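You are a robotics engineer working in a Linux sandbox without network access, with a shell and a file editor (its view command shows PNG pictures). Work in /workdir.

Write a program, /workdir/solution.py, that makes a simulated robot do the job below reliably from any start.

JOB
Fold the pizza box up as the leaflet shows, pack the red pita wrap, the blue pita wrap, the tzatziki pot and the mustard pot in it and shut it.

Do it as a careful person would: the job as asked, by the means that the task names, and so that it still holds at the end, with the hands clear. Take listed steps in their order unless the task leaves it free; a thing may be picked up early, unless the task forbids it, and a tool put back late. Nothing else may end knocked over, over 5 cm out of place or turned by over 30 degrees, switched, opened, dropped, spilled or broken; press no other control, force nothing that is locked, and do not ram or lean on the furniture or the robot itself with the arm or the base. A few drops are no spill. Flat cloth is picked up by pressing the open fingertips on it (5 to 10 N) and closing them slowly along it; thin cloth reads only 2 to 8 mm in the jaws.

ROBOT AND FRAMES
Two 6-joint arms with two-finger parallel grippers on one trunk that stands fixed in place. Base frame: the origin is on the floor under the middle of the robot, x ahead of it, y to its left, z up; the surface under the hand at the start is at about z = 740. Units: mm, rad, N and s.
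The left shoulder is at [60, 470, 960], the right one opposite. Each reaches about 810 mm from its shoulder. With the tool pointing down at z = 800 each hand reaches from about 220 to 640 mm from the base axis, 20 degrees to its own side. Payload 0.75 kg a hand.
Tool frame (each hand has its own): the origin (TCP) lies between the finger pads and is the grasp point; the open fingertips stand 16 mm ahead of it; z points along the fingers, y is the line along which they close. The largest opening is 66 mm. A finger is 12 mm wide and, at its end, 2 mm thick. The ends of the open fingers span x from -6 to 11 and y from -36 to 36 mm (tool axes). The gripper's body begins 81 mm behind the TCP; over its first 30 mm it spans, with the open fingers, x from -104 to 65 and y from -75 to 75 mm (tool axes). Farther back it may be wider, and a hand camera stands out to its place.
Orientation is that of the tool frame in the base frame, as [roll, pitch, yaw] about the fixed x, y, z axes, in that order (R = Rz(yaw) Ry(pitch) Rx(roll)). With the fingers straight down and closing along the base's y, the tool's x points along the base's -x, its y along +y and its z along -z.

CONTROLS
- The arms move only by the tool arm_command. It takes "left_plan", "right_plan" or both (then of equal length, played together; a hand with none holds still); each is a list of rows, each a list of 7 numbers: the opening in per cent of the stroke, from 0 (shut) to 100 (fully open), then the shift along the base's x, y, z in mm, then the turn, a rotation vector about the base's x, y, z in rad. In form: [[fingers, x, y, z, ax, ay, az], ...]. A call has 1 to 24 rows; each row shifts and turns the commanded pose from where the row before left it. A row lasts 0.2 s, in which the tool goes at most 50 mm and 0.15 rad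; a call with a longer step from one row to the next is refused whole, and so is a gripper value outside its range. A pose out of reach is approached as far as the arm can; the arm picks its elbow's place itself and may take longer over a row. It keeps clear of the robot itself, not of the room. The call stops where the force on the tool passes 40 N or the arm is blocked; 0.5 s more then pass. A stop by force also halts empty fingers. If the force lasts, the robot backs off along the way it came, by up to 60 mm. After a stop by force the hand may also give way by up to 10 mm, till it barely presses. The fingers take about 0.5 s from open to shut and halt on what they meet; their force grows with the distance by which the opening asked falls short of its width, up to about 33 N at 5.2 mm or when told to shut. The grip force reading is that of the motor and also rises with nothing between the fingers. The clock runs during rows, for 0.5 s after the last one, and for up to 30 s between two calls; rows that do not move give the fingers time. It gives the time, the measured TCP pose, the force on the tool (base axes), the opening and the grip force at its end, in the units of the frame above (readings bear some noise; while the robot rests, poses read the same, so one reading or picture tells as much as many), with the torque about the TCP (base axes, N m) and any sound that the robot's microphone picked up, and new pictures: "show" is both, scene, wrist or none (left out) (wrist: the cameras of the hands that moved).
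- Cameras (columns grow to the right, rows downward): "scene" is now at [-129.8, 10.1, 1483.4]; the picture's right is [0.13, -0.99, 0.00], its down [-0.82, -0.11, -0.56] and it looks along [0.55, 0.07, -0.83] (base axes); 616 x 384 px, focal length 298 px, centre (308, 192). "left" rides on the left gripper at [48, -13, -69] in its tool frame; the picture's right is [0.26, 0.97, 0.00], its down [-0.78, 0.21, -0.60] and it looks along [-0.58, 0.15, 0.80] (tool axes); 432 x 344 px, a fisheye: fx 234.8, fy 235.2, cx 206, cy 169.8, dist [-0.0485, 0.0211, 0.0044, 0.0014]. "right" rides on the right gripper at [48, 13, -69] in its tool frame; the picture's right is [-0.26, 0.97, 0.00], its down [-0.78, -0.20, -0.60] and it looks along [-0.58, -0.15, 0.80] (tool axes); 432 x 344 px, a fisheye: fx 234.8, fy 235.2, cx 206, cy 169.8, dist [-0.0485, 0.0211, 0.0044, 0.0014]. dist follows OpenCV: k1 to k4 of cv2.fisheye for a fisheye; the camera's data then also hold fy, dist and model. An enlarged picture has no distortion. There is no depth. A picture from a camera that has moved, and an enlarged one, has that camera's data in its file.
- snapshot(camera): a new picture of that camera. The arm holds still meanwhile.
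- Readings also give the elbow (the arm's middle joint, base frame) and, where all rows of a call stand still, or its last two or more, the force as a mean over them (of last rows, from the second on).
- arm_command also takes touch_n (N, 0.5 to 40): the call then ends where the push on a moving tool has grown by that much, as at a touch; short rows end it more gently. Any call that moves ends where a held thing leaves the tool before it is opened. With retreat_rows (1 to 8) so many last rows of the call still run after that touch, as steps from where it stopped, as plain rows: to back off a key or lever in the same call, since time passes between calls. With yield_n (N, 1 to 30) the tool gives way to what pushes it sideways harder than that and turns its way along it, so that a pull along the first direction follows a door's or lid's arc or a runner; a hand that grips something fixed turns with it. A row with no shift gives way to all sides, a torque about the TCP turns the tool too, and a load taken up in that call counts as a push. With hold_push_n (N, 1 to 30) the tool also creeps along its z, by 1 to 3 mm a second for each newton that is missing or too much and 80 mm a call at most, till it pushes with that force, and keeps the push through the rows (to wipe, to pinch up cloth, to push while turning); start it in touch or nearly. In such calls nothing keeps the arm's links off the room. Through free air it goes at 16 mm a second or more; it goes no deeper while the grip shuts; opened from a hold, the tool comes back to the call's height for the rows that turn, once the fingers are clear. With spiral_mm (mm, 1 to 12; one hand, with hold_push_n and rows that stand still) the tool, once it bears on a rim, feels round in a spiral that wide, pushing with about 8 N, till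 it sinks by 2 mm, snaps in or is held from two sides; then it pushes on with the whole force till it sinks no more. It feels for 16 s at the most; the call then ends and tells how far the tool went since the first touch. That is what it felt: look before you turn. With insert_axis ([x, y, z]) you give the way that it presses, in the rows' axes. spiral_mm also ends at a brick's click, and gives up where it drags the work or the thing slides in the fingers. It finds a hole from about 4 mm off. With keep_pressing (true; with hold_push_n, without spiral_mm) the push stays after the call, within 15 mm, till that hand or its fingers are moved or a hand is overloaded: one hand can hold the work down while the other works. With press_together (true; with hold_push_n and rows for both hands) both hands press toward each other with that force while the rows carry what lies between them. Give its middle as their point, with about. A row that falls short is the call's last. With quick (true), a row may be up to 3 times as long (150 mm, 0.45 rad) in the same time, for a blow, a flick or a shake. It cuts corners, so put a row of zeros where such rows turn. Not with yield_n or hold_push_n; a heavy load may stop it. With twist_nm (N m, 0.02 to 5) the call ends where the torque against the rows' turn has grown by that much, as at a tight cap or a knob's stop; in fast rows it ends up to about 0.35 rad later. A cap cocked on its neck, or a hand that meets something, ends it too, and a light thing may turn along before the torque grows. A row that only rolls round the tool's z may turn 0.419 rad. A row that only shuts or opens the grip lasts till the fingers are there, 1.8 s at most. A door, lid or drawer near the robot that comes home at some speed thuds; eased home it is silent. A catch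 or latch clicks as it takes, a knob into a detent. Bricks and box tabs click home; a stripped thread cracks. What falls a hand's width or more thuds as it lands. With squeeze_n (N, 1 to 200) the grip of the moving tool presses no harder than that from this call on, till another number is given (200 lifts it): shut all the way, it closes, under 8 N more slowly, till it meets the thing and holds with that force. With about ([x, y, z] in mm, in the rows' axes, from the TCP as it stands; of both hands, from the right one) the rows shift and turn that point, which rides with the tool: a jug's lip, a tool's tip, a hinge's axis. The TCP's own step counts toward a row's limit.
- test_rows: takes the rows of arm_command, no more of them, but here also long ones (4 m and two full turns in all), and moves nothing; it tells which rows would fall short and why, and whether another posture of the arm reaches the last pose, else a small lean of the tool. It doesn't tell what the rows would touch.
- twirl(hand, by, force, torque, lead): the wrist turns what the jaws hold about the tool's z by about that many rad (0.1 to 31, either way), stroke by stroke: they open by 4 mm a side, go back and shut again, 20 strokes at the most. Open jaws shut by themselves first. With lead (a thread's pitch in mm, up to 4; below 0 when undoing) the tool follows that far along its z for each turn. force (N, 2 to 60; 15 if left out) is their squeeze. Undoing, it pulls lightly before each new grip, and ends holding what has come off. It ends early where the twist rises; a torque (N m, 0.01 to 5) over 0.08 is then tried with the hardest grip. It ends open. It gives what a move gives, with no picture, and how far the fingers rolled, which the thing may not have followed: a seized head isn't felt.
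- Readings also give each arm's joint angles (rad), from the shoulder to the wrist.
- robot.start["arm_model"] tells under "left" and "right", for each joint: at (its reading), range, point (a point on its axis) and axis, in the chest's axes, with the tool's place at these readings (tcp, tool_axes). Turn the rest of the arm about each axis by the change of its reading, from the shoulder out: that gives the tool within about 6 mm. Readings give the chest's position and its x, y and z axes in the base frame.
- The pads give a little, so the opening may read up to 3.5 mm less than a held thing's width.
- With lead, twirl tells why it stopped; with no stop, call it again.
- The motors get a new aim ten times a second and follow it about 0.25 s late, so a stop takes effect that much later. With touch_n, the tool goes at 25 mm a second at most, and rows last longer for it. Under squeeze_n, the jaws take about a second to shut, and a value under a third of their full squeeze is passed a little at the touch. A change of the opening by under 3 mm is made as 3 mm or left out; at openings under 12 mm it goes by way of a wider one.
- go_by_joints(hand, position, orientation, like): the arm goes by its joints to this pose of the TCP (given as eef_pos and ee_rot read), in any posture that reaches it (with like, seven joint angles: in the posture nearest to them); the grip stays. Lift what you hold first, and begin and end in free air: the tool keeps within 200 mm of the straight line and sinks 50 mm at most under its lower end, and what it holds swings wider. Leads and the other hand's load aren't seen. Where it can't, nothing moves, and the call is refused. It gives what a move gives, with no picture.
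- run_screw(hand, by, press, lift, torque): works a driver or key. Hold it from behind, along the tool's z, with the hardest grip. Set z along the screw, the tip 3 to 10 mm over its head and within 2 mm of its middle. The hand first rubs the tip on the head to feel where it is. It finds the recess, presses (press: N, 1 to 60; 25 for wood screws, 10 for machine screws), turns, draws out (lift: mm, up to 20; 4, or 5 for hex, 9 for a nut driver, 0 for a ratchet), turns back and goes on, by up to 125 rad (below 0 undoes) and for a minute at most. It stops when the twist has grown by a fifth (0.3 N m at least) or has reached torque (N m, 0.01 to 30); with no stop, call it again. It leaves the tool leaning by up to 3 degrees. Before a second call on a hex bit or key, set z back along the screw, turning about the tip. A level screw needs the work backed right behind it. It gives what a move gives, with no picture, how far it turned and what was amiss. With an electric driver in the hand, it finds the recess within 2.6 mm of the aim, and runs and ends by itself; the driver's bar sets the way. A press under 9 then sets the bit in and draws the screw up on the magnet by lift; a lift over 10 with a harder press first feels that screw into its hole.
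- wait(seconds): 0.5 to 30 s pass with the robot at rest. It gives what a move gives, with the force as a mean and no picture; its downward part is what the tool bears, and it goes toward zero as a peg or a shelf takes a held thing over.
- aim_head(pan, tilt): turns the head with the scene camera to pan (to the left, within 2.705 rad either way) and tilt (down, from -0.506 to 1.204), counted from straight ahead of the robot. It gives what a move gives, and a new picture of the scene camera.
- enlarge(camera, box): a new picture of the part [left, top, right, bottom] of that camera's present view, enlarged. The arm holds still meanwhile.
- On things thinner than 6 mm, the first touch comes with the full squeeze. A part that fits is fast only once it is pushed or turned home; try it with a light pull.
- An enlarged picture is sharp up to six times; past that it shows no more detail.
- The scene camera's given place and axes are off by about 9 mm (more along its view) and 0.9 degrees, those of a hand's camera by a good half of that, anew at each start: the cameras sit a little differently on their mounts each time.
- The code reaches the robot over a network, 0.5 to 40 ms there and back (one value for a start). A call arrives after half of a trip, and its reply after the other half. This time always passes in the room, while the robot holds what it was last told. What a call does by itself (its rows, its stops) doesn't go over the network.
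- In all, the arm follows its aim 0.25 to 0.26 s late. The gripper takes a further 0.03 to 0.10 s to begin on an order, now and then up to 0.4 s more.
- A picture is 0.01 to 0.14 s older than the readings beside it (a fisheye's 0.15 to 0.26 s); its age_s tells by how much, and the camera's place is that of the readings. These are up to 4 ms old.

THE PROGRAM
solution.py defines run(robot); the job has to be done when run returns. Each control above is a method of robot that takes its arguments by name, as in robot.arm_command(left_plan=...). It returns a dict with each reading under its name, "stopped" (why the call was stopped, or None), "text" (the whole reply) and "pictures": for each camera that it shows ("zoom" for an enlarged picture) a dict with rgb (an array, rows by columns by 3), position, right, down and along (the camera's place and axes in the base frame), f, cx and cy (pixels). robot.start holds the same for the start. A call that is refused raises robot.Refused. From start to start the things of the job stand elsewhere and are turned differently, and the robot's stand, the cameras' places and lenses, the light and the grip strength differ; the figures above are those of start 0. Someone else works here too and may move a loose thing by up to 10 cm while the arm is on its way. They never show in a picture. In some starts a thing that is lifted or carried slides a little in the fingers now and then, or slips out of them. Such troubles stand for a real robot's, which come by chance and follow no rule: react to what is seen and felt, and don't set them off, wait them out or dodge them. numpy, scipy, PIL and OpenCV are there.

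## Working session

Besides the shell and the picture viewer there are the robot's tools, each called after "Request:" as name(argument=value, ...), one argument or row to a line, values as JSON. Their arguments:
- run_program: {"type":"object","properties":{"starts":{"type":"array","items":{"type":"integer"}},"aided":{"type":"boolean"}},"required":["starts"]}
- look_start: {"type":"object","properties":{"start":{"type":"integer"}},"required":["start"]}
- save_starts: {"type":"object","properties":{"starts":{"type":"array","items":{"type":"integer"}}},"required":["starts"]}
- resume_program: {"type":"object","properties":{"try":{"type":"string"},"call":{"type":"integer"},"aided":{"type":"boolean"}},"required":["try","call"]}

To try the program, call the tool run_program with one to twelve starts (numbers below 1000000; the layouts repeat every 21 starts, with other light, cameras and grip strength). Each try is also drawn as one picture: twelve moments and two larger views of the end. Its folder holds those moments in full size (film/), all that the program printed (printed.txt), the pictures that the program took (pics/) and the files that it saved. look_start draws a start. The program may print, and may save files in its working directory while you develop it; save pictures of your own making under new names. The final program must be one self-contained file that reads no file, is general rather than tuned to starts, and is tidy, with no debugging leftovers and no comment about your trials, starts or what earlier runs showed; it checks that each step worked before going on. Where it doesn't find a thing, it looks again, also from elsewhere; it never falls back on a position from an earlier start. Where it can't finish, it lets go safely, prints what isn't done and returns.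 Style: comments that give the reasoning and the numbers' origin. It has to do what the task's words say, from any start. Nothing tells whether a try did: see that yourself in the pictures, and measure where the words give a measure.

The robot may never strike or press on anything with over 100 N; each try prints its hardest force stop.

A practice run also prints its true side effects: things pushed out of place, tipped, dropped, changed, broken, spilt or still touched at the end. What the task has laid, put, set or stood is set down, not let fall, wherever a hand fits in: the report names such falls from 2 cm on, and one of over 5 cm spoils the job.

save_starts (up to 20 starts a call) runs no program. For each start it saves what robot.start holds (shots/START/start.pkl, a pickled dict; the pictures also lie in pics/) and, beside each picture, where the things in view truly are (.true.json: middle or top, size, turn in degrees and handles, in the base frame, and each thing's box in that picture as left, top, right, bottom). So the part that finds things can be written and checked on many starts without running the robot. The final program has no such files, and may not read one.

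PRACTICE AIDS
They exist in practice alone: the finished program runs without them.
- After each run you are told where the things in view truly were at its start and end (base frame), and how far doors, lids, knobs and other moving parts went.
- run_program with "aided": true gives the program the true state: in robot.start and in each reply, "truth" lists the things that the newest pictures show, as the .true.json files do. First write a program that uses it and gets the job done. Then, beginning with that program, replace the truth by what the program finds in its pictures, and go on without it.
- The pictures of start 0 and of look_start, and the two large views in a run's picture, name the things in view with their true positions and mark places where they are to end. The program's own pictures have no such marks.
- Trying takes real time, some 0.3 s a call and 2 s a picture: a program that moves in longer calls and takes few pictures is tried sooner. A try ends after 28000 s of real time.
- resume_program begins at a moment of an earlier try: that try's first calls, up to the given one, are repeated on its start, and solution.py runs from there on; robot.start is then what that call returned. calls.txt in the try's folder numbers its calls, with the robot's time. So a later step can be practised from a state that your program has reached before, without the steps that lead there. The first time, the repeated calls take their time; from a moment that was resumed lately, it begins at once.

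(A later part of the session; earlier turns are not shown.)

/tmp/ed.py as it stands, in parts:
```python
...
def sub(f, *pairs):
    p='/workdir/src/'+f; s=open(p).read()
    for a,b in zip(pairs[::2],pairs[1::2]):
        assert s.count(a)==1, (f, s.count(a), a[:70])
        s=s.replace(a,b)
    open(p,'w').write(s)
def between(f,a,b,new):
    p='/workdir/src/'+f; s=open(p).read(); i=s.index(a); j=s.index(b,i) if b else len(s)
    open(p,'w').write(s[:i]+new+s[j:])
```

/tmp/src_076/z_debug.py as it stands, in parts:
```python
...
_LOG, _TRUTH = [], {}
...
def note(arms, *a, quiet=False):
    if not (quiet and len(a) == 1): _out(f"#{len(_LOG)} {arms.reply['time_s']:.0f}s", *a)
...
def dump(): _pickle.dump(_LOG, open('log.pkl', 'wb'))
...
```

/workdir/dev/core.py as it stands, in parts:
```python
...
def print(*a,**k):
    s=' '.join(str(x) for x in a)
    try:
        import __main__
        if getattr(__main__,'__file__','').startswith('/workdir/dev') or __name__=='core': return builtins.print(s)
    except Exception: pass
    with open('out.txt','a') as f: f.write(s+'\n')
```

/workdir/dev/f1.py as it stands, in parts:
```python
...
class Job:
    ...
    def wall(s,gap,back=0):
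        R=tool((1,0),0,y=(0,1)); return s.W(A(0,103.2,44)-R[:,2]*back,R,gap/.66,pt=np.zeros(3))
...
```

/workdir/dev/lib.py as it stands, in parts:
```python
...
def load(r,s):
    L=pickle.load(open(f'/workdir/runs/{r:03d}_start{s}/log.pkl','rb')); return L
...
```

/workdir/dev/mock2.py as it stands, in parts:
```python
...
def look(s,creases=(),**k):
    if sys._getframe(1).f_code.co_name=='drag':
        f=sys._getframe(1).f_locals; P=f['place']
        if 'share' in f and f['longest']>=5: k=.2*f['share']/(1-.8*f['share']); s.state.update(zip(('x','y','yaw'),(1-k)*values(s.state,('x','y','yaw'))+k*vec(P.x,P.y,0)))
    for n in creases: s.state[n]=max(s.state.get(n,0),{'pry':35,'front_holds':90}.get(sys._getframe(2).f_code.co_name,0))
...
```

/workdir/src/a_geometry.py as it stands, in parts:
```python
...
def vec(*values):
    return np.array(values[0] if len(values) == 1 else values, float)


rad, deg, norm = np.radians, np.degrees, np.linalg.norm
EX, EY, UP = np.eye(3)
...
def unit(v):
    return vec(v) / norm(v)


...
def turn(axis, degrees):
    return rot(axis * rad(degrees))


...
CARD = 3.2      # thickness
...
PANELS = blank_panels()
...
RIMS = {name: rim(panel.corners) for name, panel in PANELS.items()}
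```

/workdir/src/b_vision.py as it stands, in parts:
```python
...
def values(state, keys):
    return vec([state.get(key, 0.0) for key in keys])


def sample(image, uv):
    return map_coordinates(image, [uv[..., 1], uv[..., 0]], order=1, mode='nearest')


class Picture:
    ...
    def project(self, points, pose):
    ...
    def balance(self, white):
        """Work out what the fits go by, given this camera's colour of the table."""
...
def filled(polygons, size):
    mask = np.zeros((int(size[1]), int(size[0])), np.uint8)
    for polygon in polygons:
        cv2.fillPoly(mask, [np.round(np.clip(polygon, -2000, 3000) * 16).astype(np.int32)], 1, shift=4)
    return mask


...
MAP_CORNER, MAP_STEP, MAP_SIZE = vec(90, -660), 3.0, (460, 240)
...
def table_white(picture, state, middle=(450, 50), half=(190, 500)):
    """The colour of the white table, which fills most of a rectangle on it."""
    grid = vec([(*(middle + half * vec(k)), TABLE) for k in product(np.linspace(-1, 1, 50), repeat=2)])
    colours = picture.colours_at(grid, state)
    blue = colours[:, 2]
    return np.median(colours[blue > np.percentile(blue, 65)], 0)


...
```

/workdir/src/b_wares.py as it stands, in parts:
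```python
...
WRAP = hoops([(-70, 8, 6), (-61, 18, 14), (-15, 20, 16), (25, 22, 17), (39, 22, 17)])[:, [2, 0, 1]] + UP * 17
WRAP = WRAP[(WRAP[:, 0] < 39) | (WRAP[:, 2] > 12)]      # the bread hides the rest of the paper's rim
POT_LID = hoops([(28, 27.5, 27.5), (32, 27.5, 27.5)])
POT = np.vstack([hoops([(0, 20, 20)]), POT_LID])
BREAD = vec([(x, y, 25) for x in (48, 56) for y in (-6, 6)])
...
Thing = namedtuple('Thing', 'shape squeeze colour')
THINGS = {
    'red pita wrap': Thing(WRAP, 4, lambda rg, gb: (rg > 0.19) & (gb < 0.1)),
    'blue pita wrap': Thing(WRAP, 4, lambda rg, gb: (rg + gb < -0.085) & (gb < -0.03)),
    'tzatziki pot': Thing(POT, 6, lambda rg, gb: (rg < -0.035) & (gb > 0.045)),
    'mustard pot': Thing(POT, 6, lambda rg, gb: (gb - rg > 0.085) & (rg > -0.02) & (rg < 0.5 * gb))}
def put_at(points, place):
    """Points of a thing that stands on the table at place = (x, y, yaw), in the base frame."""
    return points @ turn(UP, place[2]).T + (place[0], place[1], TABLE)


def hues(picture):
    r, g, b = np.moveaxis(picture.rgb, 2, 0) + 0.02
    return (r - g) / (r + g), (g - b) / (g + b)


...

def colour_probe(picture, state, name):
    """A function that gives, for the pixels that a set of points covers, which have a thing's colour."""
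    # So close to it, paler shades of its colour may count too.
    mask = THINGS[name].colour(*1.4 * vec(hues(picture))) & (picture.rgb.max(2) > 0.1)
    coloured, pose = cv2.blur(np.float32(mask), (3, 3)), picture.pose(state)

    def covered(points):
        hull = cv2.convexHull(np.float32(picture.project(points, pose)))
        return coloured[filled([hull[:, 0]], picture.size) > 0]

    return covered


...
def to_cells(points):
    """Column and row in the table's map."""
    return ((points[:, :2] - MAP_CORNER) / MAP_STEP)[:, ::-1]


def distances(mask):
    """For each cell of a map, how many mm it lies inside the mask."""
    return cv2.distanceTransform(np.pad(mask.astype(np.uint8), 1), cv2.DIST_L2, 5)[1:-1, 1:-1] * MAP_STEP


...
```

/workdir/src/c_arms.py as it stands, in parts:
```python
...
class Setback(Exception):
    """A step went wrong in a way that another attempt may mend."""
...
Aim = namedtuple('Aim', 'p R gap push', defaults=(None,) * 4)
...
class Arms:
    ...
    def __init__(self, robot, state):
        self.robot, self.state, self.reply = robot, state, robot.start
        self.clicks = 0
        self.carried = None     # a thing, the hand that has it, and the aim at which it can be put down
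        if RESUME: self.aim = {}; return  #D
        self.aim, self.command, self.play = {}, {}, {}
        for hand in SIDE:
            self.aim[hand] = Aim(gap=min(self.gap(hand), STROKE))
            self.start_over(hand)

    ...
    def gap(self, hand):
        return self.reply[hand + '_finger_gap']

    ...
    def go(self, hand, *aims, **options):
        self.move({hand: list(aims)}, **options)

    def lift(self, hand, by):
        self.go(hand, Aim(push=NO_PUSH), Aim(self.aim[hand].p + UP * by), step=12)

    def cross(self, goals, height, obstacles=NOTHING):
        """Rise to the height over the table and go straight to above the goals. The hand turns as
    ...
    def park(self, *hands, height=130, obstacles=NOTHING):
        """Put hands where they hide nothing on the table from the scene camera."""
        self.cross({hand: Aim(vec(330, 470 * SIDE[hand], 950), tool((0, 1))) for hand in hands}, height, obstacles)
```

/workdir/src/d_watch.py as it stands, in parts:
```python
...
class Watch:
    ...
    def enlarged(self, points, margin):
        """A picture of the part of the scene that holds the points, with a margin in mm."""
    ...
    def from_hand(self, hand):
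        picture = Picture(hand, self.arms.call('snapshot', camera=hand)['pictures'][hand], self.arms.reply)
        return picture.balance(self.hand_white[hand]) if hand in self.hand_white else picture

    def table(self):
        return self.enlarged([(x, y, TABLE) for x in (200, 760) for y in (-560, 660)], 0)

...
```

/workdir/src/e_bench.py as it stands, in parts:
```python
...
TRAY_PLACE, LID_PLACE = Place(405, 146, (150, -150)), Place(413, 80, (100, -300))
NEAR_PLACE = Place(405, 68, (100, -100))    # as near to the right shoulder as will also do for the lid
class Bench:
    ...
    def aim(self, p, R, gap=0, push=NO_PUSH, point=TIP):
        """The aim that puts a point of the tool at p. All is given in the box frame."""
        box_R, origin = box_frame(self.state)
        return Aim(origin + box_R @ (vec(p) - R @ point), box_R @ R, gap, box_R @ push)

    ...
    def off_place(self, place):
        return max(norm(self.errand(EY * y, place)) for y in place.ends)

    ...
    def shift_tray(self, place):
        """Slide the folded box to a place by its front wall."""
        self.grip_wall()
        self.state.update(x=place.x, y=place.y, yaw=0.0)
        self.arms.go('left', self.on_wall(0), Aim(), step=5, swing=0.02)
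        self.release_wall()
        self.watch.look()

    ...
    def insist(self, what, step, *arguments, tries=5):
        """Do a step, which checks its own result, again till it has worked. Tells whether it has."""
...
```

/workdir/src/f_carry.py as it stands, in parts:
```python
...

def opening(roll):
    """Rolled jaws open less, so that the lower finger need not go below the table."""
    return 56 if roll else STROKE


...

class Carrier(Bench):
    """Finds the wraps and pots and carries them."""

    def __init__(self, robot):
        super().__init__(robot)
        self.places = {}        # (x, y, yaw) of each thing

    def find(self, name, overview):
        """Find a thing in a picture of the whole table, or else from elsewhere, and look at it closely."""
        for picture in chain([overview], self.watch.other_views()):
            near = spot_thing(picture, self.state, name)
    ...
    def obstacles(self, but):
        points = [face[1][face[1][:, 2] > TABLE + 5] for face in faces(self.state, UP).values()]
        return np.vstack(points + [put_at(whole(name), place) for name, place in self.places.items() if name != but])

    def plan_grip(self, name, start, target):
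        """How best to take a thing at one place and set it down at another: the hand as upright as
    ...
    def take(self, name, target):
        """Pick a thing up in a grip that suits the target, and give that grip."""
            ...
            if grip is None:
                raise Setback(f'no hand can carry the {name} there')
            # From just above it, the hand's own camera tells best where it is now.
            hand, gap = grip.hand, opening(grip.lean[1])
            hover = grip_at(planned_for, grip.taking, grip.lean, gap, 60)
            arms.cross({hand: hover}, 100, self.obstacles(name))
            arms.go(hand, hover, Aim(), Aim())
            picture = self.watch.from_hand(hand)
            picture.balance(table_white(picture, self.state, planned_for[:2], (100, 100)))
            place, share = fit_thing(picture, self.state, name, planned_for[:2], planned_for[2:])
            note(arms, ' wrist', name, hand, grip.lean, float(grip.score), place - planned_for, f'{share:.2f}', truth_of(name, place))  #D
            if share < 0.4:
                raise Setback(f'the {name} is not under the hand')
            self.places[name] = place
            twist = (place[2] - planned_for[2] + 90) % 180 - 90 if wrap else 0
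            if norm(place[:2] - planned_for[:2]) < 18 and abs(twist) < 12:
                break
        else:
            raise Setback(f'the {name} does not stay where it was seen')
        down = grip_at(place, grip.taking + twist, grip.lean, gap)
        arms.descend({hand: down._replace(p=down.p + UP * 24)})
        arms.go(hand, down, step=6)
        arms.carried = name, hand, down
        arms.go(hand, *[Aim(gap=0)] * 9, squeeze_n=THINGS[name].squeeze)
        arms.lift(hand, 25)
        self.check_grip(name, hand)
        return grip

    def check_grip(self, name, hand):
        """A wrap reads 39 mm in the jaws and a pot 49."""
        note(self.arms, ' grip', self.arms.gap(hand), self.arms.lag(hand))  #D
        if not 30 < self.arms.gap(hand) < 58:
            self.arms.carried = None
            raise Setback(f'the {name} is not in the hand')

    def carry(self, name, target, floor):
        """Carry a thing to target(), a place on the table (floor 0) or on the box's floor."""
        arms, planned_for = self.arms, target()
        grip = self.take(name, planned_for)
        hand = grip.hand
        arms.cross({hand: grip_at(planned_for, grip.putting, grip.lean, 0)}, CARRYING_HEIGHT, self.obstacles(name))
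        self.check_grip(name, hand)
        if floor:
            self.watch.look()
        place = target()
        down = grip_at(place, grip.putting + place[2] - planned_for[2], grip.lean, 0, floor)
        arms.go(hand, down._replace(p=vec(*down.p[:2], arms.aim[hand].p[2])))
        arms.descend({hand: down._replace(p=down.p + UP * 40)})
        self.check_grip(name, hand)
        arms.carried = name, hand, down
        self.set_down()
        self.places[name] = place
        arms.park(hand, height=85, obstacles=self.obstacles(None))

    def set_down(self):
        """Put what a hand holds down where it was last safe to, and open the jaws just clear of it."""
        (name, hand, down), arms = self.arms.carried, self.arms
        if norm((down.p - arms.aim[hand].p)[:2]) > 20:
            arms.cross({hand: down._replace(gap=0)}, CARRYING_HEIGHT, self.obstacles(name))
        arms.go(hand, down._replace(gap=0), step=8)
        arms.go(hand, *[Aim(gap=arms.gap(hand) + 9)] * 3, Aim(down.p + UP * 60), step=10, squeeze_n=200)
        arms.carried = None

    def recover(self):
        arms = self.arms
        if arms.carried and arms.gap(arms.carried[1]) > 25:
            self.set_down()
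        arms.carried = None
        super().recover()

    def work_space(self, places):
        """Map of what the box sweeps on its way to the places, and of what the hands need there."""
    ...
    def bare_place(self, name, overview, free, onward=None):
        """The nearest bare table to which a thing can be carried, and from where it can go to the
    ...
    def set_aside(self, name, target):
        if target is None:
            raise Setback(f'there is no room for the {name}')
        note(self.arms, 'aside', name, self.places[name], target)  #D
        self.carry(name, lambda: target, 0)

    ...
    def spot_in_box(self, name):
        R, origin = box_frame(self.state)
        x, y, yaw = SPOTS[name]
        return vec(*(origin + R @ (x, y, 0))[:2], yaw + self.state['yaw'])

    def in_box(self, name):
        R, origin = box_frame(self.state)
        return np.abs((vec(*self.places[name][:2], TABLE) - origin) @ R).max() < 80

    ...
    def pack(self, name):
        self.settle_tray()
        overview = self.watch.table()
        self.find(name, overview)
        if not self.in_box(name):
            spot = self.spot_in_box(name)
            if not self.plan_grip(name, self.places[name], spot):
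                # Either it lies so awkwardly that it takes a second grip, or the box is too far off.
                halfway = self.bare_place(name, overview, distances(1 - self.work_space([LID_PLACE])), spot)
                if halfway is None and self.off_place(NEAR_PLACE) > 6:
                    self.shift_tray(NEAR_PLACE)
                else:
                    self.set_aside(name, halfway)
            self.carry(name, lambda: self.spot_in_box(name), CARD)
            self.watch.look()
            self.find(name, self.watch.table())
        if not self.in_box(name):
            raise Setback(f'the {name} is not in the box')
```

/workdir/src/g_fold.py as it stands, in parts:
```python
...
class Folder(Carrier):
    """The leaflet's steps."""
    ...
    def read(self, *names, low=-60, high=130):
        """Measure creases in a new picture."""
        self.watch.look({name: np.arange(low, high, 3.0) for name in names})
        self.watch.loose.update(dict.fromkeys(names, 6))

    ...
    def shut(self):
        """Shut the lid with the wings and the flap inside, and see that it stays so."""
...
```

```bash
cd /workdir; python3 /tmp/t6.py 89 0.2 h v | tail -n +5 | cut -c1-120 | head -50; echo; python3 /tmp/t6.py 89 0.15 c v | tail -n +5 | cut -c1-120 | head -50
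```

```text
red 106 111 [ 23.2 -20.   28.1] [-18.7  -0.2  32.3] [-3.1 -2.5  9.7] 12 912
blu 114 126 [-16.1  -0.3  35. ] [-0.2 -0.1 39.2] [ 1.8  3.1 25.4] 1 98
blu 114 158 [ -1.6 -13.   26.9] [-13.4   0.5  30.9] [-4.5  2.8 18.4] 46 171
blu 114 160 [ -2.4 -13.4  35. ] [-13.8   0.5  39. ] [-2.1  2.8 21.6] 46 263
blu 114 162 [ -6.9 -13.5  35. ] [-14.2   0.5  38.9] [-5.1  2.6 22.8] 46 177
blu 114 194 [-9.8 -5.  22.4] [-4.4 -0.1 26.5] [-1.8  3.6 18.7] 46 143
red 114 210 [-9.3 -9.6 19.7] [-9.8 -0.1 23.7] [7.6 1.1 8.4] 1 390
blu 114 334 [-14.9  -0.1  23.7] [ 0.5  0.2 28. ] [ 1.3  3.3 15.7] 0 98
blu 114 336 [-14.9  -0.2  23.8] [ 0.5  0.2 28.1] [ 3.7  3.4 14.2] 0 95
blu 114 338 [-14.7  -0.1  23.5] [ 0.6  0.2 27.9] [ 1.4  3.1 15.3] 0 100
blu 114 370 [ -2.7 -10.4  11.9] [-9.7 -0.  15.9] [-3.2  3.5  5.2] 6 121
blu 114 372 [ -2.1 -10.6  12.3] [-9.9 -0.  16.3] [-0.3  3.7  3.9] 6 195
blu 114 374 [ -2.1 -10.8  11.7] [-10.1  -0.   15.7] [-3.7  3.5  5. ] 6 145
red 105 110 [15.4 -5.8 -0.4] [-5.1 -0.   3.3] [ 1.1 -7.2  8.5] 8 185
red 105 112 [16.9 -4.7  0.7] [-3.9 -0.   4.3] [ 0.8 -9.6  8.5] 12 157
red 108 254 [-7.8 -1.2 16.2] [-1.9 -0.3 20.2] [ 1.9  0.9 12.1] 0 324
red 108 256 [-8.9 -1.9 16.2] [-2.7 -0.3 20.1] [ 1.8  1.6 12.9] 0 370
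blu 108 270 [-13.9  -0.3  27.2] [-1.2 -0.2 31.1] [-3.2  2.6 16.6] 1 93
blu 108 272 [-14.5   0.7  29. ] [-0.3 -0.2 32.9] [-1.6  1.7 17.1] 0 96
blu 108 274 [-14.8  -0.2  28.6] [-1.2 -0.2 32.5] [-3.2  2.  16.7] 1 88

red 106 111 [ -4.9 -29.2  22.6] [-30.   -0.2  26.9] [-3.1 -2.5  9.7] 12 1611
blu 114 126 [-7.4 -0.1 31.8] [ 0.6 -0.1 35.9] [ 1.8  3.1 25.4] 1 5597
blu 114 158 [  1.1 -11.6  20.7] [-11.9   0.5  24.7] [-4.5  2.8 18.4] 46 4482
blu 114 160 [ -4.  -11.2  31.5] [-11.8   0.5  35.5] [-2.1  2.8 21.6] 46 3751
blu 114 162 [ -3.3 -12.6  31.6] [-13.1   0.5  35.5] [-5.1  2.6 22.8] 46 3833
blu 114 194 [-2.9 -4.2 16.5] [-3.1 -0.1 20.6] [-1.8  3.6 18.7] 46 5870
red 114 210 [-1.1 -4.7  7. ] [-4.4 -0.1 11. ] [7.6 1.1 8.4] 1 3764
blu 114 334 [-8.  -0.2 20.4] [ 1.   0.2 24.6] [ 1.3  3.3 15.7] 0 6650
blu 114 336 [-8.6 -0.4 21.3] [ 0.8  0.2 25.5] [ 3.7  3.4 14.2] 0 6535
blu 114 338 [-8.5 -0.3 20.9] [ 0.8  0.2 25.1] [ 1.4  3.1 15.3] 0 6650
blu 114 370 [ 2.3 -9.9  6.9] [-8.9 -0.  10.9] [-3.2  3.5  5.2] 6 6358
blu 114 372 [  2.4 -10.3   7.6] [-9.3 -0.  11.5] [-0.3  3.7  3.9] 6 6260
blu 114 374 [  3.8 -10.4   6.8] [-9.3 -0.  10.8] [-3.7  3.5  5. ] 6 6310
red 105 110 [14.2 -5.6  0.3] [-5. -0.  4.] [ 1.1 -7.2  8.5] 8 10035
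red 105 112 [16.1 -6.3  1.6] [-5.6 -0.   5.2] [ 0.8 -9.6  8.5] 12 10233
red 108 112 [-25.8 -28.7  42.8] [-33.2  -0.1  45.9] [-5.2  2.4  3.6] 0 3535
red 108 254 [2.3 0.8 5.1] [ 0.8 -0.3  9.1] [ 1.9  0.9 12.1] 0 4589
red 108 256 [1.6 0.6 3.2] [ 0.5 -0.3  7.2] [ 1.8  1.6 12.9] 0 4831
blu 108 270 [-7.1 -0.  22.9] [-0.5 -0.2 26.9] [-3.2  2.6 16.6] 1 6438
blu 108 272 [-10.5   0.5  27.3] [-0.3 -0.2 31.2] [-1.6  1.7 17.1] 0 6233
blu 108 274 [-9.7 -0.4 25.6] [-1.1 -0.2 29.5] [-3.2  2.  16.7] 1 6217
```

```bash
cd /workdir; python3 - <<'E'
import pickle
D = pickle.load(open('dev/slip89.pkl','rb'))
for d in D:
    if (int(d['s']),d['n']) in [(114,158),(106,111),(105,112)]: print(d['t'])
E
cat dev/heldset.py; ls runs/088_start114/pics | wc -l; ls runs/088_start114/film; grep -n "def \|^class " src/b_vision.py src/a_geometry.py | cut -c1-140
```

```text
{'name': 'red pita wrap', 'centre': [671.0, 246.0, 771.0], 'size': [44.0, 136.0, 34.0], 'yaw': 6.0, 'tilt': 12, 'foot_top_z': [739.0, 802.0]}
{'name': 'blue pita wrap', 'centre': [444.0, -398.0, 766.0], 'size': [44.0, 136.0, 34.0], 'yaw': 90.0, 'tilt': 46, 'foot_top_z': [732.0, 800.0]}
{'name': 'red pita wrap', 'centre': [282.0, 495.0, 821.0], 'size': [44.0, 136.0, 34.0], 'yaw': -180.0, 'tilt': 12, 'foot_top_z': [790.0, 851.0]}
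"""held pictures of the slip experiments with the true pose in the tool frame"""
import pickle, re, sys
sys.path.insert(0, '/workdir')
from solution import *
def held_set(run, starts):
    out = []
    for s in starts:
        L = pickle.load(open(f'/workdir/runs/{run:03d}_start{s}/log.pkl', 'rb'))
        M = None; name = None
        for l in open(f'/workdir/runs/{run:03d}_start{s}/out.txt'):
            n = int(l.split()[0][1:])
            if '== carry' in l: name = ' '.join(l.split()[4:7])
            if ' wrist ' in l: before = n
            if 'held' in l and 'g=' in l:
                e = L[n-1]; hand, d = next(iter(e['r']['pictures'].items()))
                rep = lambda n: next(x['r'] for x in L[n-1::-1] if x and 'left_eef_pos' in x['r'])
                t = next((x for x in e['r'].get('truth', []) if x['name'] == name), None)
                out.append(dict(s=s, n=n, name=name, hand=hand, pic=Picture(hand, d, rep(n)), state=e['state'], t=t, reply=rep(n), L=L, before=before))
    return out
320
00_0s.png
01_37s.png
02_90s.png
03_132s.png
04_188s.png
05_297s.png
06_415s.png
07_647s.png
08_759s.png
09_888s.png
10_1094s.png
11_1249s.png
src/b_vision.py:13:def values(state, keys):
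src/b_vision.py:17:def sample(image, uv):
src/b_vision.py:21:class Picture:
src/b_vision.py:24:    def __init__(self, camera, data, reply=None):
src/b_vision.py:34:    def pose(self, state):
src/b_vision.py:43:    def project(self, points, pose):
src/b_vision.py:53:    def shows(self, uv, margin=4):
src/b_vision.py:56:    def colours_at(self, points, state):
src/b_vision.py:61:    def balance(self, white):
src/b_vision.py:83:def panel_frames(state, names=PANELS):
src/b_vision.py:88:def faces(state, eye):
src/b_vision.py:97:def filled(polygons, size):
src/b_vision.py:104:def silhouette(picture, state):
src/b_vision.py:109:def match_edges(picture, state, reach):
src/b_vision.py:141:def misfit(picture, matches, state, frames):
src/b_vision.py:152:def fit(pictures, state, spread, reaches):
src/b_vision.py:159:    def at(x):
src/b_vision.py:162:    def misfits(x):
src/b_vision.py:180:def crease_angle(picture, state, name, candidates):
src/b_vision.py:186:    def score(angle):
src/b_vision.py:202:def table_map(picture, image, state, height=0):
src/b_vision.py:209:def search_box(picture, state, yaws):
src/b_vision.py:225:def table_white(picture, state, middle=(450, 50), half=(190, 500)):
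src/b_vision.py:233:def hand_white(pictures, state):
src/b_vision.py:241:def calibrate(scene, views, state):
src/a_geometry.py:23:def vec(*values):
src/a_geometry.py:32:def unit(v):
src/a_geometry.py:36:def rot(v):
src/a_geometry.py:41:def rotvec(R):
src/a_geometry.py:45:def turn(axis, degrees):
src/a_geometry.py:49:def axes(z, y):
src/a_geometry.py:56:def tool(closing, lean=(1, 0), tilt=0):
src/a_geometry.py:62:def leaning(lean, tilt):
src/a_geometry.py:84:def forward(hand, q, jacobian=False):
src/a_geometry.py:100:def inverse(hand, p, R):
src/a_geometry.py:116:def slack(hand, p, R):
src/a_geometry.py:125:def surroundings(p, R):
src/a_geometry.py:133:def read_pose(reply, hand):
src/a_geometry.py:144:def blank_panels():
src/a_geometry.py:147:    def both(half):
src/a_geometry.py:160:        def mirror(corners):
src/a_geometry.py:180:def placed(name, angles):
src/a_geometry.py:193:def box_frame(state):
src/a_geometry.py:198:def rim(corners, step=4):
```

```bash
cd /workdir; grep -n "^def fit_thing" -A36 dev/final_088.py; sed -n 1,22p src/a_geometry.py; sed -n 21,66p src/b_vision.py; cat dev/ed.py; grep -n "def move_to" -A32 src/*.py | cut -d- -f3- | head -50; grep -n "carried" src/*.py | cut -c1-120
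```

```text
513:def fit_thing(picture, state, name, near, yaws):
514-    """Place of a thing that stands about at near, turned about as one of yaws: where its shape
515-    covers most of its colour and least else. Also gives the share of it that has that colour."""
516-    wrap, pose = THINGS[name].shape is WRAP, picture.pose(state)
517-    # So close to it, paler shades of its colour may count too.
518-    rg, gb = 1.4 * vec(hues(picture))
519-    coloured = cv2.blur(np.float32(THINGS[name].colour(rg, gb) & (picture.rgb.max(2) > 0.1)), (3, 3))
520-
521-    def covered(points, place):
522-        hull = cv2.convexHull(np.float32(picture.project(put_at(points, place), pose)))
523-        return coloured[filled([hull[:, 0]], picture.size) > 0]
524-
525-    def cost(place):
526-        # A pot's side may lie in deep shade, so its lid counts once more.
527-        return sum((0.35 - covered(part, place)).sum() for part in ([WRAP] if wrap else [POT, POT_LID]))
528-
529-    def improved(place):
530-        for reach in (15, 4):
531-            options = {'initial_simplex': place + reach * np.eye(4, 3), 'xatol': 0.3, 'fatol': 9}
532-            place = minimize(cost, place, method='Nelder-Mead', options=options).x
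533-        return place
534-
535-    def merit(place):
536-        # Of the two ways round that a wrap may lie, the right one has brown bread at its end.
537-        bread = np.clip(sample(gb, picture.project(put_at(BREAD, place), pose)), 0, 0.2).mean()
538-        return -cost(place) * (1 + bread)
539-
540-    best = max((improved(vec(*near, yaw)) for yaw in (yaws if wrap else [0])), key=merit)
541-    inside = covered(THINGS[name].shape, best)
542-    return best, inside.sum() / max(len(inside), 1)
543-
544-
545-def to_cells(points):
546-    """Column and row in the table's map."""
547-    return ((points[:, :2] - MAP_CORNER) / MAP_STEP)[:, ::-1]
548-
549-
"""Fold a pizza box as its leaflet shows, pack two wraps and two pots in it and shut it.

Units are mm, N and s. Angles of creases and of the tool are in degrees, joint angles and
rotation vectors in rad.

The box frame has its origin on the table under the middle of the box's floor. Y points to
the front wall and X to the far side; the box is worked on with X along the robot's x.
"""
import re
from collections import namedtuple
from contextlib import suppress
from itertools import chain, product

import cv2
import numpy as np
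from scipy.ndimage import map_coordinates
from scipy.optimize import minimize
from scipy.spatial.transform import Rotation


# ------------------------------------------------------------------------------ geometry

class Picture:
    """A picture with its camera's model."""

    def __init__(self, camera, data, reply=None):
        self.camera, self.data = camera, data
        self.position = vec(data['position'])
        self.axes = vec(data['right'], data['down'], data['along']).T
        self.size = vec(data['rgb'].shape[1::-1])
        if camera in SIDE:
            p, R = read_pose(reply, camera)
            self.joints = inverse(camera, p, R)
            self.position, self.axes = R.T @ (self.position - p), R.T @ self.axes

    def pose(self, state):
        """Place and axes of the camera, corrected by the state."""
        p, R = self.position, self.axes
        if self.camera in SIDE:
            tcp, hand = forward(self.camera, self.joints + values(state, OFFSET[self.camera]))
            p, R = tcp + hand @ p, hand @ R
        error = values(state, MOUNT[self.camera])
        return p + R @ error[:3], R @ rot(error[3:])

    def project(self, points, pose):
        c, d = self.data, (points - pose[0]) @ pose[1]
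        if c.get('model') == 'fisheye':
            r = np.hypot(d[..., 0], d[..., 1]) + 1e-9
            angle = np.minimum(np.arctan2(r, d[..., 2]), 1.7)
            scale = angle * np.polyval([*c['dist'][::-1], 1], angle ** 2) / r
        else:
            scale = 1 / d[..., 2]
        return d[..., :2] * scale[..., None] * (c['f'], c.get('fy', c['f'])) + (c['cx'], c['cy'])

    def shows(self, uv, margin=4):
        return ((uv > margin) & (uv < self.size - 1 - margin)).all(-1)

    def colours_at(self, points, state):
        uv = self.project(points, self.pose(state))
        u, v = uv[self.shows(uv)].astype(int).T
        return self.data['rgb'][v, u].astype(float)

    def balance(self, white):
        """Work out what the fits go by, given this camera's colour of the table."""
        self.rgb = cv2.GaussianBlur(self.data['rgb'] / white, (0, 0), 0.7).astype(np.float32)
        r, g, b = np.moveaxis(self.rgb, 2, 0)
        self.light = light = self.rgb.mean(2)
        # Red less blue blurs linearly, so it places edges. Its share of the light tells card from
import re
def sub(f, *pairs):
    p='/workdir/src/'+f; s=open(p).read()
    for a,b in zip(pairs[::2],pairs[1::2]):
        assert s.count(a)==1, (f, s.count(a), a[:70])
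        s=s.replace(a,b)
    open(p,'w').write(s)
def between(f,a,b,new):
    p='/workdir/src/'+f; s=open(p).read(); i=s.index(a); j=s.index(b,i) if b else len(s)
    open(p,'w').write(s[:i]+new+s[j:])
src/g_fold.py:53:    def move_to(self, place):
        self.withdraw(*SIDE)
        self.watch.look()
        self.clear_way([place, LID_PLACE])
        for _ in range(3):
            if self.off_place(place) > 10:
                self.drag(place)
        if self.off_place(place) > 16:
            raise Setback('the box does not slide into place')

    def settle_at(self, place):
        """Work drifts the box; 16 mm is what the arms' reach allows."""
        self.watch.look()
        if self.off_place(place) > 16:
            self.move_to(place)

    def pry(self, name):
        """Lift a panel that lies flat, too thin to get a finger under. One fingertip stands on the
        card inside the crease and the other on the table against the panel's edge. The jaws
        squeeze, too lightly to buckle it, and roll up about the inner tip, so that the edge
        rides on the outer pad; the crease gives way between them."""
        hand, crease, width, inside, outer = PRIES[name]
        arms, out, crease, span = self.arms, PANELS[name].out, vec(*crease, 0), width + inside

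        def at(roll, z, shift, press=0, pull=0, gap=span, asked=None):
            c, s = np.cos(rad(roll)), np.sin(rad(roll))
            R = axes(out * s - UP * c, outer * (out * c + UP * s))
            return self.aim(crease + out * (shift - inside) + UP * z, R, gap if asked is None else asked,
                            -UP * press - out * pull, TIP - EY * outer * gap / 2)

        def tip(finger):
            return self.where(hand, TIP + EY * finger * outer * arms.gap(hand) / 2) - crease

src/c_arms.py:30:        self.carried = None     # a thing, the hand that has it, and the aim at which it can be put dow
src/c_arms.py:134:                if self.carried or not slip:
src/f_carry.py:125:        arms.carried = name, hand, down
src/f_carry.py:135:            self.arms.carried = None
src/f_carry.py:152:        arms.carried = name, hand, down
src/f_carry.py:159:        (name, hand, down), arms = self.arms.carried, self.arms
src/f_carry.py:164:        arms.carried = None
src/f_carry.py:168:        if arms.carried and arms.gap(arms.carried[1]) > 25:
src/f_carry.py:170:        arms.carried = None
src/f_carry.py:187:        """The nearest bare table to which a thing can be carried, and from where it can go to the
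```

```bash
cd /workdir; sed -n 225,240p src/b_vision.py; grep -n "insist\|tries" src/*.py | cut -c1-140; grep -n "Counter\|defaultdict" src/*.py
```

```text
def table_white(picture, state, middle=(450, 50), half=(190, 500)):
    """The colour of the white table, which fills most of a rectangle on it."""
    grid = vec([(*(middle + half * vec(k)), TABLE) for k in product(np.linspace(-1, 1, 50), repeat=2)])
    colours = picture.colours_at(grid, state)
    blue = colours[:, 2]
    return np.median(colours[blue > np.percentile(blue, 65)], 0)


def hand_white(pictures, state):
    """A hand camera's colour of the table, from that of the card, which fills most of its view."""
    R, origin = box_frame(state)
    grid = vec([(x, y, CARD) for x in range(-90, 91, 10) for y in range(-330, 170, 10)]) @ R.T + origin
    colours = np.vstack([picture.colours_at(grid, state) for picture in pictures])
    return np.median(colours[colours[:, 0] > np.percentile(colours[:, 0], 45)], 0) / CARD_COLOUR


src/b_vision.py:153:    """Adjust the entries of the state that spread names, each within about that much, till the
src/e_bench.py:200:    def insist(self, what, step, *arguments, tries=5):
src/e_bench.py:202:        for attempt in range(tries):
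src/h_run.py:28:    while todo and job.insist(*todo[0]):
```

```bash
cd /workdir; cat > /tmp/e1.py <<'E'
exec(open('/workdir/dev/ed.py').read())
sub('a_geometry.py', 'import minimize', 'import least_squares, minimize')
sub('b_wares.py', "Thing(WRAP, 4, lambda rg, gb: (rg >", "Thing(WRAP, 6, lambda rg, gb: (rg >", "Thing(WRAP, 4, lambda rg, gb: (rg +", "Thing(WRAP, 6, lambda rg, gb: (rg +")
between('b_wares.py', 'def colour_probe', 'def to_cells', '''def close_colour(picture, name, darkest):
    """Where a close picture has a thing's colour. So close to it, paler shades may count too."""
    return np.float32(THINGS[name].colour(*1.4 * vec(hues(picture))) & (picture.rgb.max(2) > darkest))


def fit_thing(picture, state, name, near, yaws):
    """Place of a thing that stands about at near, turned about as one of yaws: where its shape
    covers most of its colour and least else. Also gives the share of it that has that colour."""
    wrap, pose, gb = THINGS[name].shape is WRAP, picture.pose(state), 1.4 * hues(picture)[1]
    coloured = cv2.blur(close_colour(picture, name, 0.1), (3, 3))

    def covered(points, place):
        hull = cv2.convexHull(np.float32(picture.project(put_at(points, place), pose)))
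        return coloured[filled([hull[:, 0]], picture.size) > 0]

    def cost(place):
        # A pot's side may lie in deep shade, so its lid counts once more.
        return sum((0.35 - covered(part, place)).sum() for part in ([WRAP] if wrap else [POT, POT_LID]))

    def improved(place):
        for reach in (15, 4):
            options = {'initial_simplex': place + reach * np.eye(4, 3), 'xatol': 0.3, 'fatol': 9}
            place = minimize(cost, place, method='Nelder-Mead', options=options).x
        return place

    def merit(place):
        # Of the two ways round that a wrap may lie, the right one has brown bread at its end.
        bread = np.clip(sample(gb, picture.project(put_at(BREAD, place), pose)), 0, 0.2).mean()
        return -cost(place) * (1 + bread)

    best = max((improved(vec(*near, yaw)) for yaw in (yaws if wrap else [0])), key=merit)
    inside = covered(THINGS[name].shape, best)
    return best, inside.sum() / max(len(inside), 1)


def fit_held(picture, state, name, points, p, R):
    """Compare a wrap in a hand at the pose p, R with its points in tool axes: by how many degrees
    it is swung about the jaws' closing line, and how many mm it lies farther out along the fingers.
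    What is matched is how far its paper reaches in each direction of the picture."""
    # The black fingers mirror its colour, dimly and in specks.
    mask = np.uint8(cv2.blur(close_colour(picture, name, 0.2), (5, 5)) > 0.5)
    mask = cv2.morphologyEx(mask, cv2.MORPH_OPEN, np.ones((9, 9)))
    if not mask.any():
        return np.zeros(2)
    labels = cv2.connectedComponents(cv2.dilate(mask, np.ones((9, 9))))[1]
    paper = np.argwhere(mask * (labels == np.bincount(labels[mask > 0]).argmax()))[:, ::-1]
    angles = rad(np.arange(0, 360, 10))
    directions, pose = vec(np.cos(angles), np.sin(angles)), picture.pose(state)
    seen = (paper @ directions).max(0)

    def misfits(slip):
        uv = picture.project((points + slip[1:]) @ (R @ turn(EY, slip[0])).T + p, pose)
        # It seldom shifts across the pads, so a mm that way counts as a pixel.
        return np.r_[(np.clip(uv, 0, picture.size - 1) @ directions).max(0) - seen, slip[1:3]]

    bounds = (-110, -30, -10, -25), (110, 30, 10, 35)
    fits = [least_squares(misfits, vec(swing, 0, 0, 4), loss='soft_l1', f_scale=3, bounds=bounds)
            for swing in range(-90, 91, 30)]
    return min(fits, key=lambda found: found.cost).x[[0, 3]]


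''')
sub('c_arms.py', "self.carried = None     # a thing, the hand that has it, and the aim at which it can be put down", "self.carried = None     # the Load, while a hand has one")
sub('f_carry.py', '''

def opening(roll):''', '''
# A thing in a hand, the aim at which it can be put down, its points in tool axes, and what
# fit_held made of it when the jaws had just shut.
Load = namedtuple('Load', 'name hand down points at_first')


def opening(roll):''',
'''

class Carrier(Bench):''', '''

def laying(down, swing, slide):
    """The aims that put a wrap down where the aim down would, had it not slipped in the fingers. One
    that hangs is stood on its low end, 64 mm from its middle, and laid over from there: pushed
    straight down it would jam. The end is made to slide a little, so that it clears the box's wall."""
    closing, last = down.R[:, 1], down.p - down.R[:, 2] * np.clip(slide, 0, 20)
    lever = UP * 19 - np.sign(swing) * 64 * unit(np.cross(closing, UP))
    return [Aim(last + (turn(closing, angle) @ lever - lever) * (0.75, 0.75, 1), down.R, 0)
            for angle in np.linspace(swing, 0, 1 + int(abs(swing) / 8 + 0.99))]


class Carrier(Bench):''',
'''        self.places = {}        # (x, y, yaw) of each thing
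''', '''        self.places = {}        # (x, y, yaw) of each thing
        self.regrips = dict.fromkeys(THINGS, 3)     # how often each may yet be put back for a small slip
''',
'''            picture.balance(table_white(picture, self.state, planned_for[:2], (100, 100)))
''', '''            if not self.in_box(name):
                picture.balance(table_white(picture, self.state, planned_for[:2], (100, 100)))
''',
'''        arms.carried = name, hand, down
        arms.go(hand, *[Aim(gap=0)] * 9, squeeze_n=THINGS[name].squeeze)
        arms.lift(hand, 25)
        self.check_grip(name, hand)
        return grip
''', '''        arms.carried = Load(name, hand, down, (put_at(THINGS[name].shape, place) - down.p) @ down.R, 0)
        arms.go(hand, *[Aim(gap=0)] * 9, squeeze_n=THINGS[name].squeeze)
        arms.carried = arms.carried._replace(at_first=self.slip())
        arms.lift(hand, 38)
        self.check_grip(name, hand)
        # Slid by 15 mm, a wrap is at the fingertips and about to fall; swung by 35 degrees, it hits the box's wall.
        swing, slide = self.slip()
        if self.regrips[name] and (abs(swing) > 18 or slide > 10):
            self.regrips[name] -= 1
            raise Setback(f'the {name} has slipped in the fingers')
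        return grip

    def slip(self):
        """The swing and the slide of a wrap since the jaws shut on it. As a difference of two fits
        they are good to about 5 degrees and 3 mm. A pot hangs by its lid's rim and does neither."""
        name, hand, _, points, at_first = self.arms.carried
        if THINGS[name].shape is not WRAP:
            return np.zeros(2)
        slip = fit_held(self.watch.from_hand(hand), self.state, name, points, *self.arms.pose(hand)) - at_first
        note(self.arms, ' slip', slip, held_truth(self.arms, name, hand))  #D
        return slip
''',
'''        self.check_grip(name, hand)
        if floor:
''', '''        self.check_grip(name, hand)
        hang = max(aim.p[2] for aim in laying(arms.carried.down, *self.slip())) - arms.carried.down.p[2]
        arms.lift(hand, hang)
        if floor:
''',
'''down.p + UP * 40)})
        self.check_grip(name, hand)
        arms.carried = name, hand, down
''', '''down.p + UP * max(40, hang + 10))})
        self.check_grip(name, hand)
        arms.carried = arms.carried._replace(down=down)
''',
'''(name, hand, down), arms = self.arms.carried, self.arms''', '''(name, hand, down, *_), arms = self.arms.carried, self.arms''',
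'''        arms.go(hand, down._replace(gap=0), step=8)
''', '''        path = laying(down, *self.slip())
        arms.go(hand, Aim(vec(*path[0].p[:2], max(path[0].p[2], arms.aim[hand].p[2]))), *path, step=8)
''',
"arms.gap(arms.carried[1]) > 25", "arms.gap(arms.carried.hand) > 25",
)
between('f_carry.py', "        if not self.in_box(name):\n            spot = self.spot_in_box(name)", None, '''        spot = self.spot_in_box(name)
        grip = self.plan_grip(name, self.places[name], spot)
        # What has slipped into the box on its way is laid properly too, if a hand can get at it.
        if grip or not self.in_box(name):
            if not grip:
                # Either it lies so awkwardly that it takes a second grip, or the box is too far off.
                halfway = self.bare_place(name, overview, distances(1 - self.work_space([LID_PLACE])), spot)
                if halfway is None and self.off_place(NEAR_PLACE) > 6:
                    self.shift_tray(NEAR_PLACE)
                else:
                    self.set_aside(name, halfway)
            self.carry(name, lambda: self.spot_in_box(name), CARD)
            self.watch.look()
            self.find(name, self.watch.table())
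        if not self.in_box(name):
            raise Setback(f'the {name} is not in the box')
''')
sub('e_bench.py', 'def insist(self, what, step, *arguments, tries=5):', 'def insist(self, what, step, *arguments, tries=8):')
open('/workdir/src/z_debug.py','a').write('''def held_truth(arms, name, hand):
    t = _TRUTH.get(name)
    if not t or t['i'] != len(_LOG): return ''
    p, R = arms.pose(hand)
    return f"in={(vec(t['centre']) - p) @ R} tilt={t['tilt']} z={t['foot_top_z']}"
''')
E
python3 /tmp/e1.py
cat > dev/x_swing.py <<'E'
def run(robot):
    global grip_at
    job = Folder(robot); arms = job.arms
    job.insist('look the blank over', job.look_around)
    overview = job.watch.table()
    for name in THINGS: job.find(name, overview)
    plain = grip_at
    for k, (off, squeeze) in enumerate(CASES):
        for name in list(THINGS)[:2]:
            THINGS[name] = THINGS[name]._replace(squeeze=squeeze); job.regrips[name] = 0
            note(arms, '== carry', name, off, squeeze)
            try:
                grip_at = plain
                overview = job.watch.table(); job.find(name, overview)
                free = distances(1 - filled([to_cells(put_at(RIMS[n][0], values(job.state, ('x', 'y', 'yaw')))) for n in PANELS], MAP_SIZE))
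                target = job.bare_place(name, overview, free) if k == 0 else job.places[name] * (0, 0, 1) + (*HOME[name][:2], 0)
                HOME.setdefault(name, target)
                along = vec(np.cos(rad(job.places[name][2])), np.sin(rad(job.places[name][2])), 0)
                grip_at = lambda place, *a: plain(place + off * along, *a)
                grip = job.take(name, target); hand = grip.hand
                grip_at = plain
                down = grip_at(target, grip.putting, grip.lean, 0)
                arms.cross({hand: down}, 110, job.obstacles(name)); job.check_grip(name, hand)
                job.watch.enlarged([arms.aim[hand].p], 120)
                arms.carried = arms.carried._replace(down=down); job.set_down(); job.places[name] = target
                arms.park(hand, height=85, obstacles=job.obstacles(None))
                job.find(name, job.watch.table()); note(arms, ' laid', job.places[name] - target)
            except Setback as e:
                note(arms, 'SETBACK', str(e)[:90])
                for _ in range(3):
                    with suppress(Setback): job.recover(); break
    dump()
HOME = {}
E
bash dev/mk.sh "$(cat dev/x_swing.py)" "CASES = [(0,6),(-20,4),(25,4),(-35,4),(40,4),(-10,3),(14,3),(0,2),(6,2)]"
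```

```text
(no output)
```

Request:
run_program(
  starts=[106,114],
  aided=true,
)

```text
start 106: the program ran to its end; ended at 648 s after 463 calls; force stops 0; side effects: pita chicken was dropped, not set down; blue pita wrap was let fall 6 cm into its place; picture: runs/090_start106/film.png
truly, at the start (base frame, mm): pizza box middle [468.0, 98.0, 741.0], turned 149.0 degrees; red pita wrap middle [672.0, 244.0, 757.0], turned 9.0 degrees; pizza box inside top [467.0, 96.0, 743.0], turned 149.0 degrees; blue pita wrap middle [317.0, -441.0, 757.0], turned 15.0 degrees; tzatziki pot middle [515.0, 508.0, 756.0], turned 150.0 degrees; mustard pot middle [538.0, -319.0, 756.0], turned -138.0 degrees; pizza box lid middle [334.0, -122.0, 741.0], turned to 0.0 degrees (shut 90.0, open 0.0); pizza box back wall middle [400.0, -14.0, 741.0], turned to -0.0 degrees (shut 90.0, open 0.0); pizza box right side middle [360.0, 163.0, 741.0], turned to 0.0 degrees (shut 90.0, open 0.0); pizza box right lid wing middle [233.0, -65.0, 741.0], turned to 0.0 degrees (shut 90.0, open 0.0); pizza box right front ear middle [428.0, 276.0, 741.0], turned to -0.0 degrees (shut 90.0, open 0.0); pizza box right back ear middle [292.0, 51.0, 741.0], turned to 0.0 degrees (shut 90.0, open 0.0); pizza box left lid wing middle [432.0, -185.0, 741.0], turned to 0.0 degrees (shut 90.0, open 0.0); pizza box left back ear middle [508.0, -79.0, 741.0], turned to 0.0 degrees (shut 90.0, open 0.0); pizza box lid flap middle [271.0, -226.0, 741.0], turned to 0.0 degrees (shut 90.0, open 0.0); pizza box front wall middle [536.0, 210.0, 741.0], turned to -0.0 degrees (shut 90.0, open 0.0)
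truly, at the end (base frame, mm): pizza box middle [468.0, 98.0, 741.0], turned 149.0 degrees; red pita wrap middle [564.0, 371.0, 757.0], turned -137.0 degrees; pizza box inside top [467.0, 96.0, 743.0], turned 149.0 degrees; blue pita wrap middle [334.0, -449.0, 757.0], turned 134.0 degrees; tzatziki pot middle [515.0, 508.0, 756.0], turned 150.0 degrees; mustard pot middle [538.0, -319.0, 756.0], turned -138.0 degrees; light bulb middle [200.0, 670.0, 1060.0], turned 90.0 degrees; pizza box right front ear middle [428.0, 276.0, 741.0], turned to -0.0 degrees (shut 90.0, open 0.0); pizza box lid flap middle [271.0, -226.0, 741.0], turned to 0.0 degrees (shut 90.0, open 0.0); pizza box right side middle [360.0, 163.0, 741.0], turned to 0.0 degrees (shut 90.0, open 0.0); pizza box left lid wing middle [432.0, -185.0, 741.0], turned to 0.0 degrees (shut 90.0, open 0.0); pizza box inner wall middle [564.0, 257.0, 741.0], turned to 0.0 degrees (shut 90.0, open 0.0); pizza box wall top middle [550.0, 234.0, 741.0], turned to 0.0 degrees (shut 90.0, open 0.0); pizza box front wall middle [536.0, 210.0, 741.0], turned to -0.0 degrees (shut 90.0, open 0.0); pizza box lid middle [334.0, -122.0, 741.0], turned to 0.0 degrees (shut 90.0, open 0.0); battery charger middle [370.0, 880.0, 839.0], turned -180.0 degrees
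truly, parts that move: pizza box lid turns from 90 (shut) to 0 (open) degrees: 0 at the start, 0 to 0 on the way, 0 at the end; pizza box back wall turns from 90 (shut) to 0 (open) degrees: -0 at the start, -0 to -0 on the way, -0 at the end; pizza box right side turns from 90 (shut) to 0 (open) degrees: 0 at the start, 0 to 0 on the way, 0 at the end; pizza box right lid wing turns from 90 (shut) to 0 (open) degrees: 0 at the start, 0 to 0 on the way, 0 at the end; pizza box right front ear turns from 90 (shut) to 0 (open) degrees: -0 at the start, -0 to -0 on the way, -0 at the end; pizza box right back ear turns from 90 (shut) to 0 (open) degrees: 0 at the start, 0 to 0 on the way, 0 at the end; pizza box left lid wing turns from 90 (shut) to 0 (open) degrees: 0 at the start, 0 to 0 on the way, 0 at the end; pizza box left back ear turns from 90 (shut) to 0 (open) degrees: 0 at the start, 0 to 0 on the way, 0 at the end

start 114: the program ran to its end; ended at 537 s after 403 calls; force stops 0; side effects: none; picture: runs/090_start114/film.png
truly, at the start (base frame, mm): pizza box middle [440.0, 49.0, 741.0], turned -178.0 degrees; red pita wrap middle [567.0, 480.0, 757.0], turned 115.0 degrees; pizza box inside top [440.0, 47.0, 743.0], turned -178.0 degrees; blue pita wrap middle [454.0, -490.0, 757.0], turned 80.0 degrees; tzatziki pot middle [402.0, 416.0, 756.0], turned -63.0 degrees; mustard pot middle [281.0, -305.0, 756.0], turned -124.0 degrees; pizza box right front ear middle [309.0, 176.0, 741.0], turned to -0.0 degrees (shut 90.0, open 0.0); pizza box right side middle [314.0, 44.0, 741.0], turned to 0.0 degrees (shut 90.0, open 0.0); pizza box front wall middle [435.0, 180.0, 741.0], turned to -0.0 degrees (shut 90.0, open 0.0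); pizza box wall top middle [434.0, 208.0, 741.0], turned to 0.0 degrees (shut 90.0, open 0.0); pizza box inner wall middle [432.0, 235.0, 741.0], turned to 0.0 degrees (shut 90.0, open 0.0); pizza box right back ear middle [320.0, -87.0, 741.0], turned to 0.0 degrees (shut 90.0, open 0.0); pizza box right lid wing middle [335.0, -216.0, 741.0], turned to 0.0 degrees (shut 90.0, open 0.0); pizza box back wall middle [446.0, -82.0, 741.0], turned to -0.0 degrees (shut 90.0, open 0.0); pizza box left front ear middle [561.0, 187.0, 741.0], turned to -0.0 degrees (shut 90.0, open 0.0); pizza box lid middle [451.0, -208.0, 741.0], turned to 0.0 degrees (shut 90.0, open 0.0)
truly, at the end (base frame, mm): pizza box middle [440.0, 49.0, 741.0], turned -178.0 degrees; red pita wrap middle [557.0, 491.0, 762.0], turned -104.0 degrees; pizza box inside top [440.0, 47.0, 743.0], turned -178.0 degrees; blue pita wrap middle [468.0, -495.0, 757.0], turned 92.0 degrees; tzatziki pot middle [402.0, 416.0, 756.0], turned -63.0 degrees; mustard pot middle [281.0, -305.0, 756.0], turned -124.0 degrees; light bulb middle [200.0, 670.0, 1060.0], turned 90.0 degrees; pizza box lid flap middle [456.0, -329.0, 741.0], turned to 0.0 degrees (shut 90.0, open 0.0); light bulb middle [120.0, 670.0, 1060.0], turned 90.0 degrees; pizza box right lid wing middle [335.0, -216.0, 741.0], turned to 0.0 degrees (shut 90.0, open 0.0); pizza box inner wall middle [432.0, 235.0, 741.0], turned to 0.0 degrees (shut 90.0, open 0.0); pizza box wall top middle [434.0, 208.0, 741.0], turned to 0.0 degrees (shut 90.0, open 0.0); pizza box lid middle [451.0, -208.0, 741.0], turned to 0.0 degrees (shut 90.0, open 0.0); pizza box right front ear middle [309.0, 176.0, 741.0], turned to -0.0 degrees (shut 90.0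, open 0.0); pizza box front wall middle [435.0, 180.0, 741.0], turned to -0.0 degrees (shut 90.0, open 0.0); pizza box left lid wing middle [568.0, -206.0, 741.0], turned to 0.0 degrees (shut 90.0, open 0.0)
truly, parts that move: pizza box right front ear turns from 90 (shut) to 0 (open) degrees: -0 at the start, -0 to -0 on the way, -0 at the end; pizza box right side turns from 90 (shut) to 0 (open) degrees: 0 at the start, 0 to 0 on the way, 0 at the end; pizza box front wall turns from 90 (shut) to 0 (open) degrees: -0 at the start, -0 to -0 on the way, -0 at the end; pizza box wall top turns from 90 (shut) to 0 (open) degrees: 0 at the start, 0 to 0 on the way, 0 at the end; pizza box inner wall turns from 90 (shut) to 0 (open) degrees: 0 at the start, 0 to 0 on the way, 0 at the end; pizza box right back ear turns from 90 (shut) to 0 (open) degrees: 0 at the start, 0 to 0 on the way, 0 at the end; pizza box right lid wing turns from 90 (shut) to 0 (open) degrees: 0 at the start, 0 to 0 on the way, 0 at the end; pizza box back wall turns from 90 (shut) to 0 (open) degrees: -0 at the start, -0 to -0 on the way, -0 at the end
```

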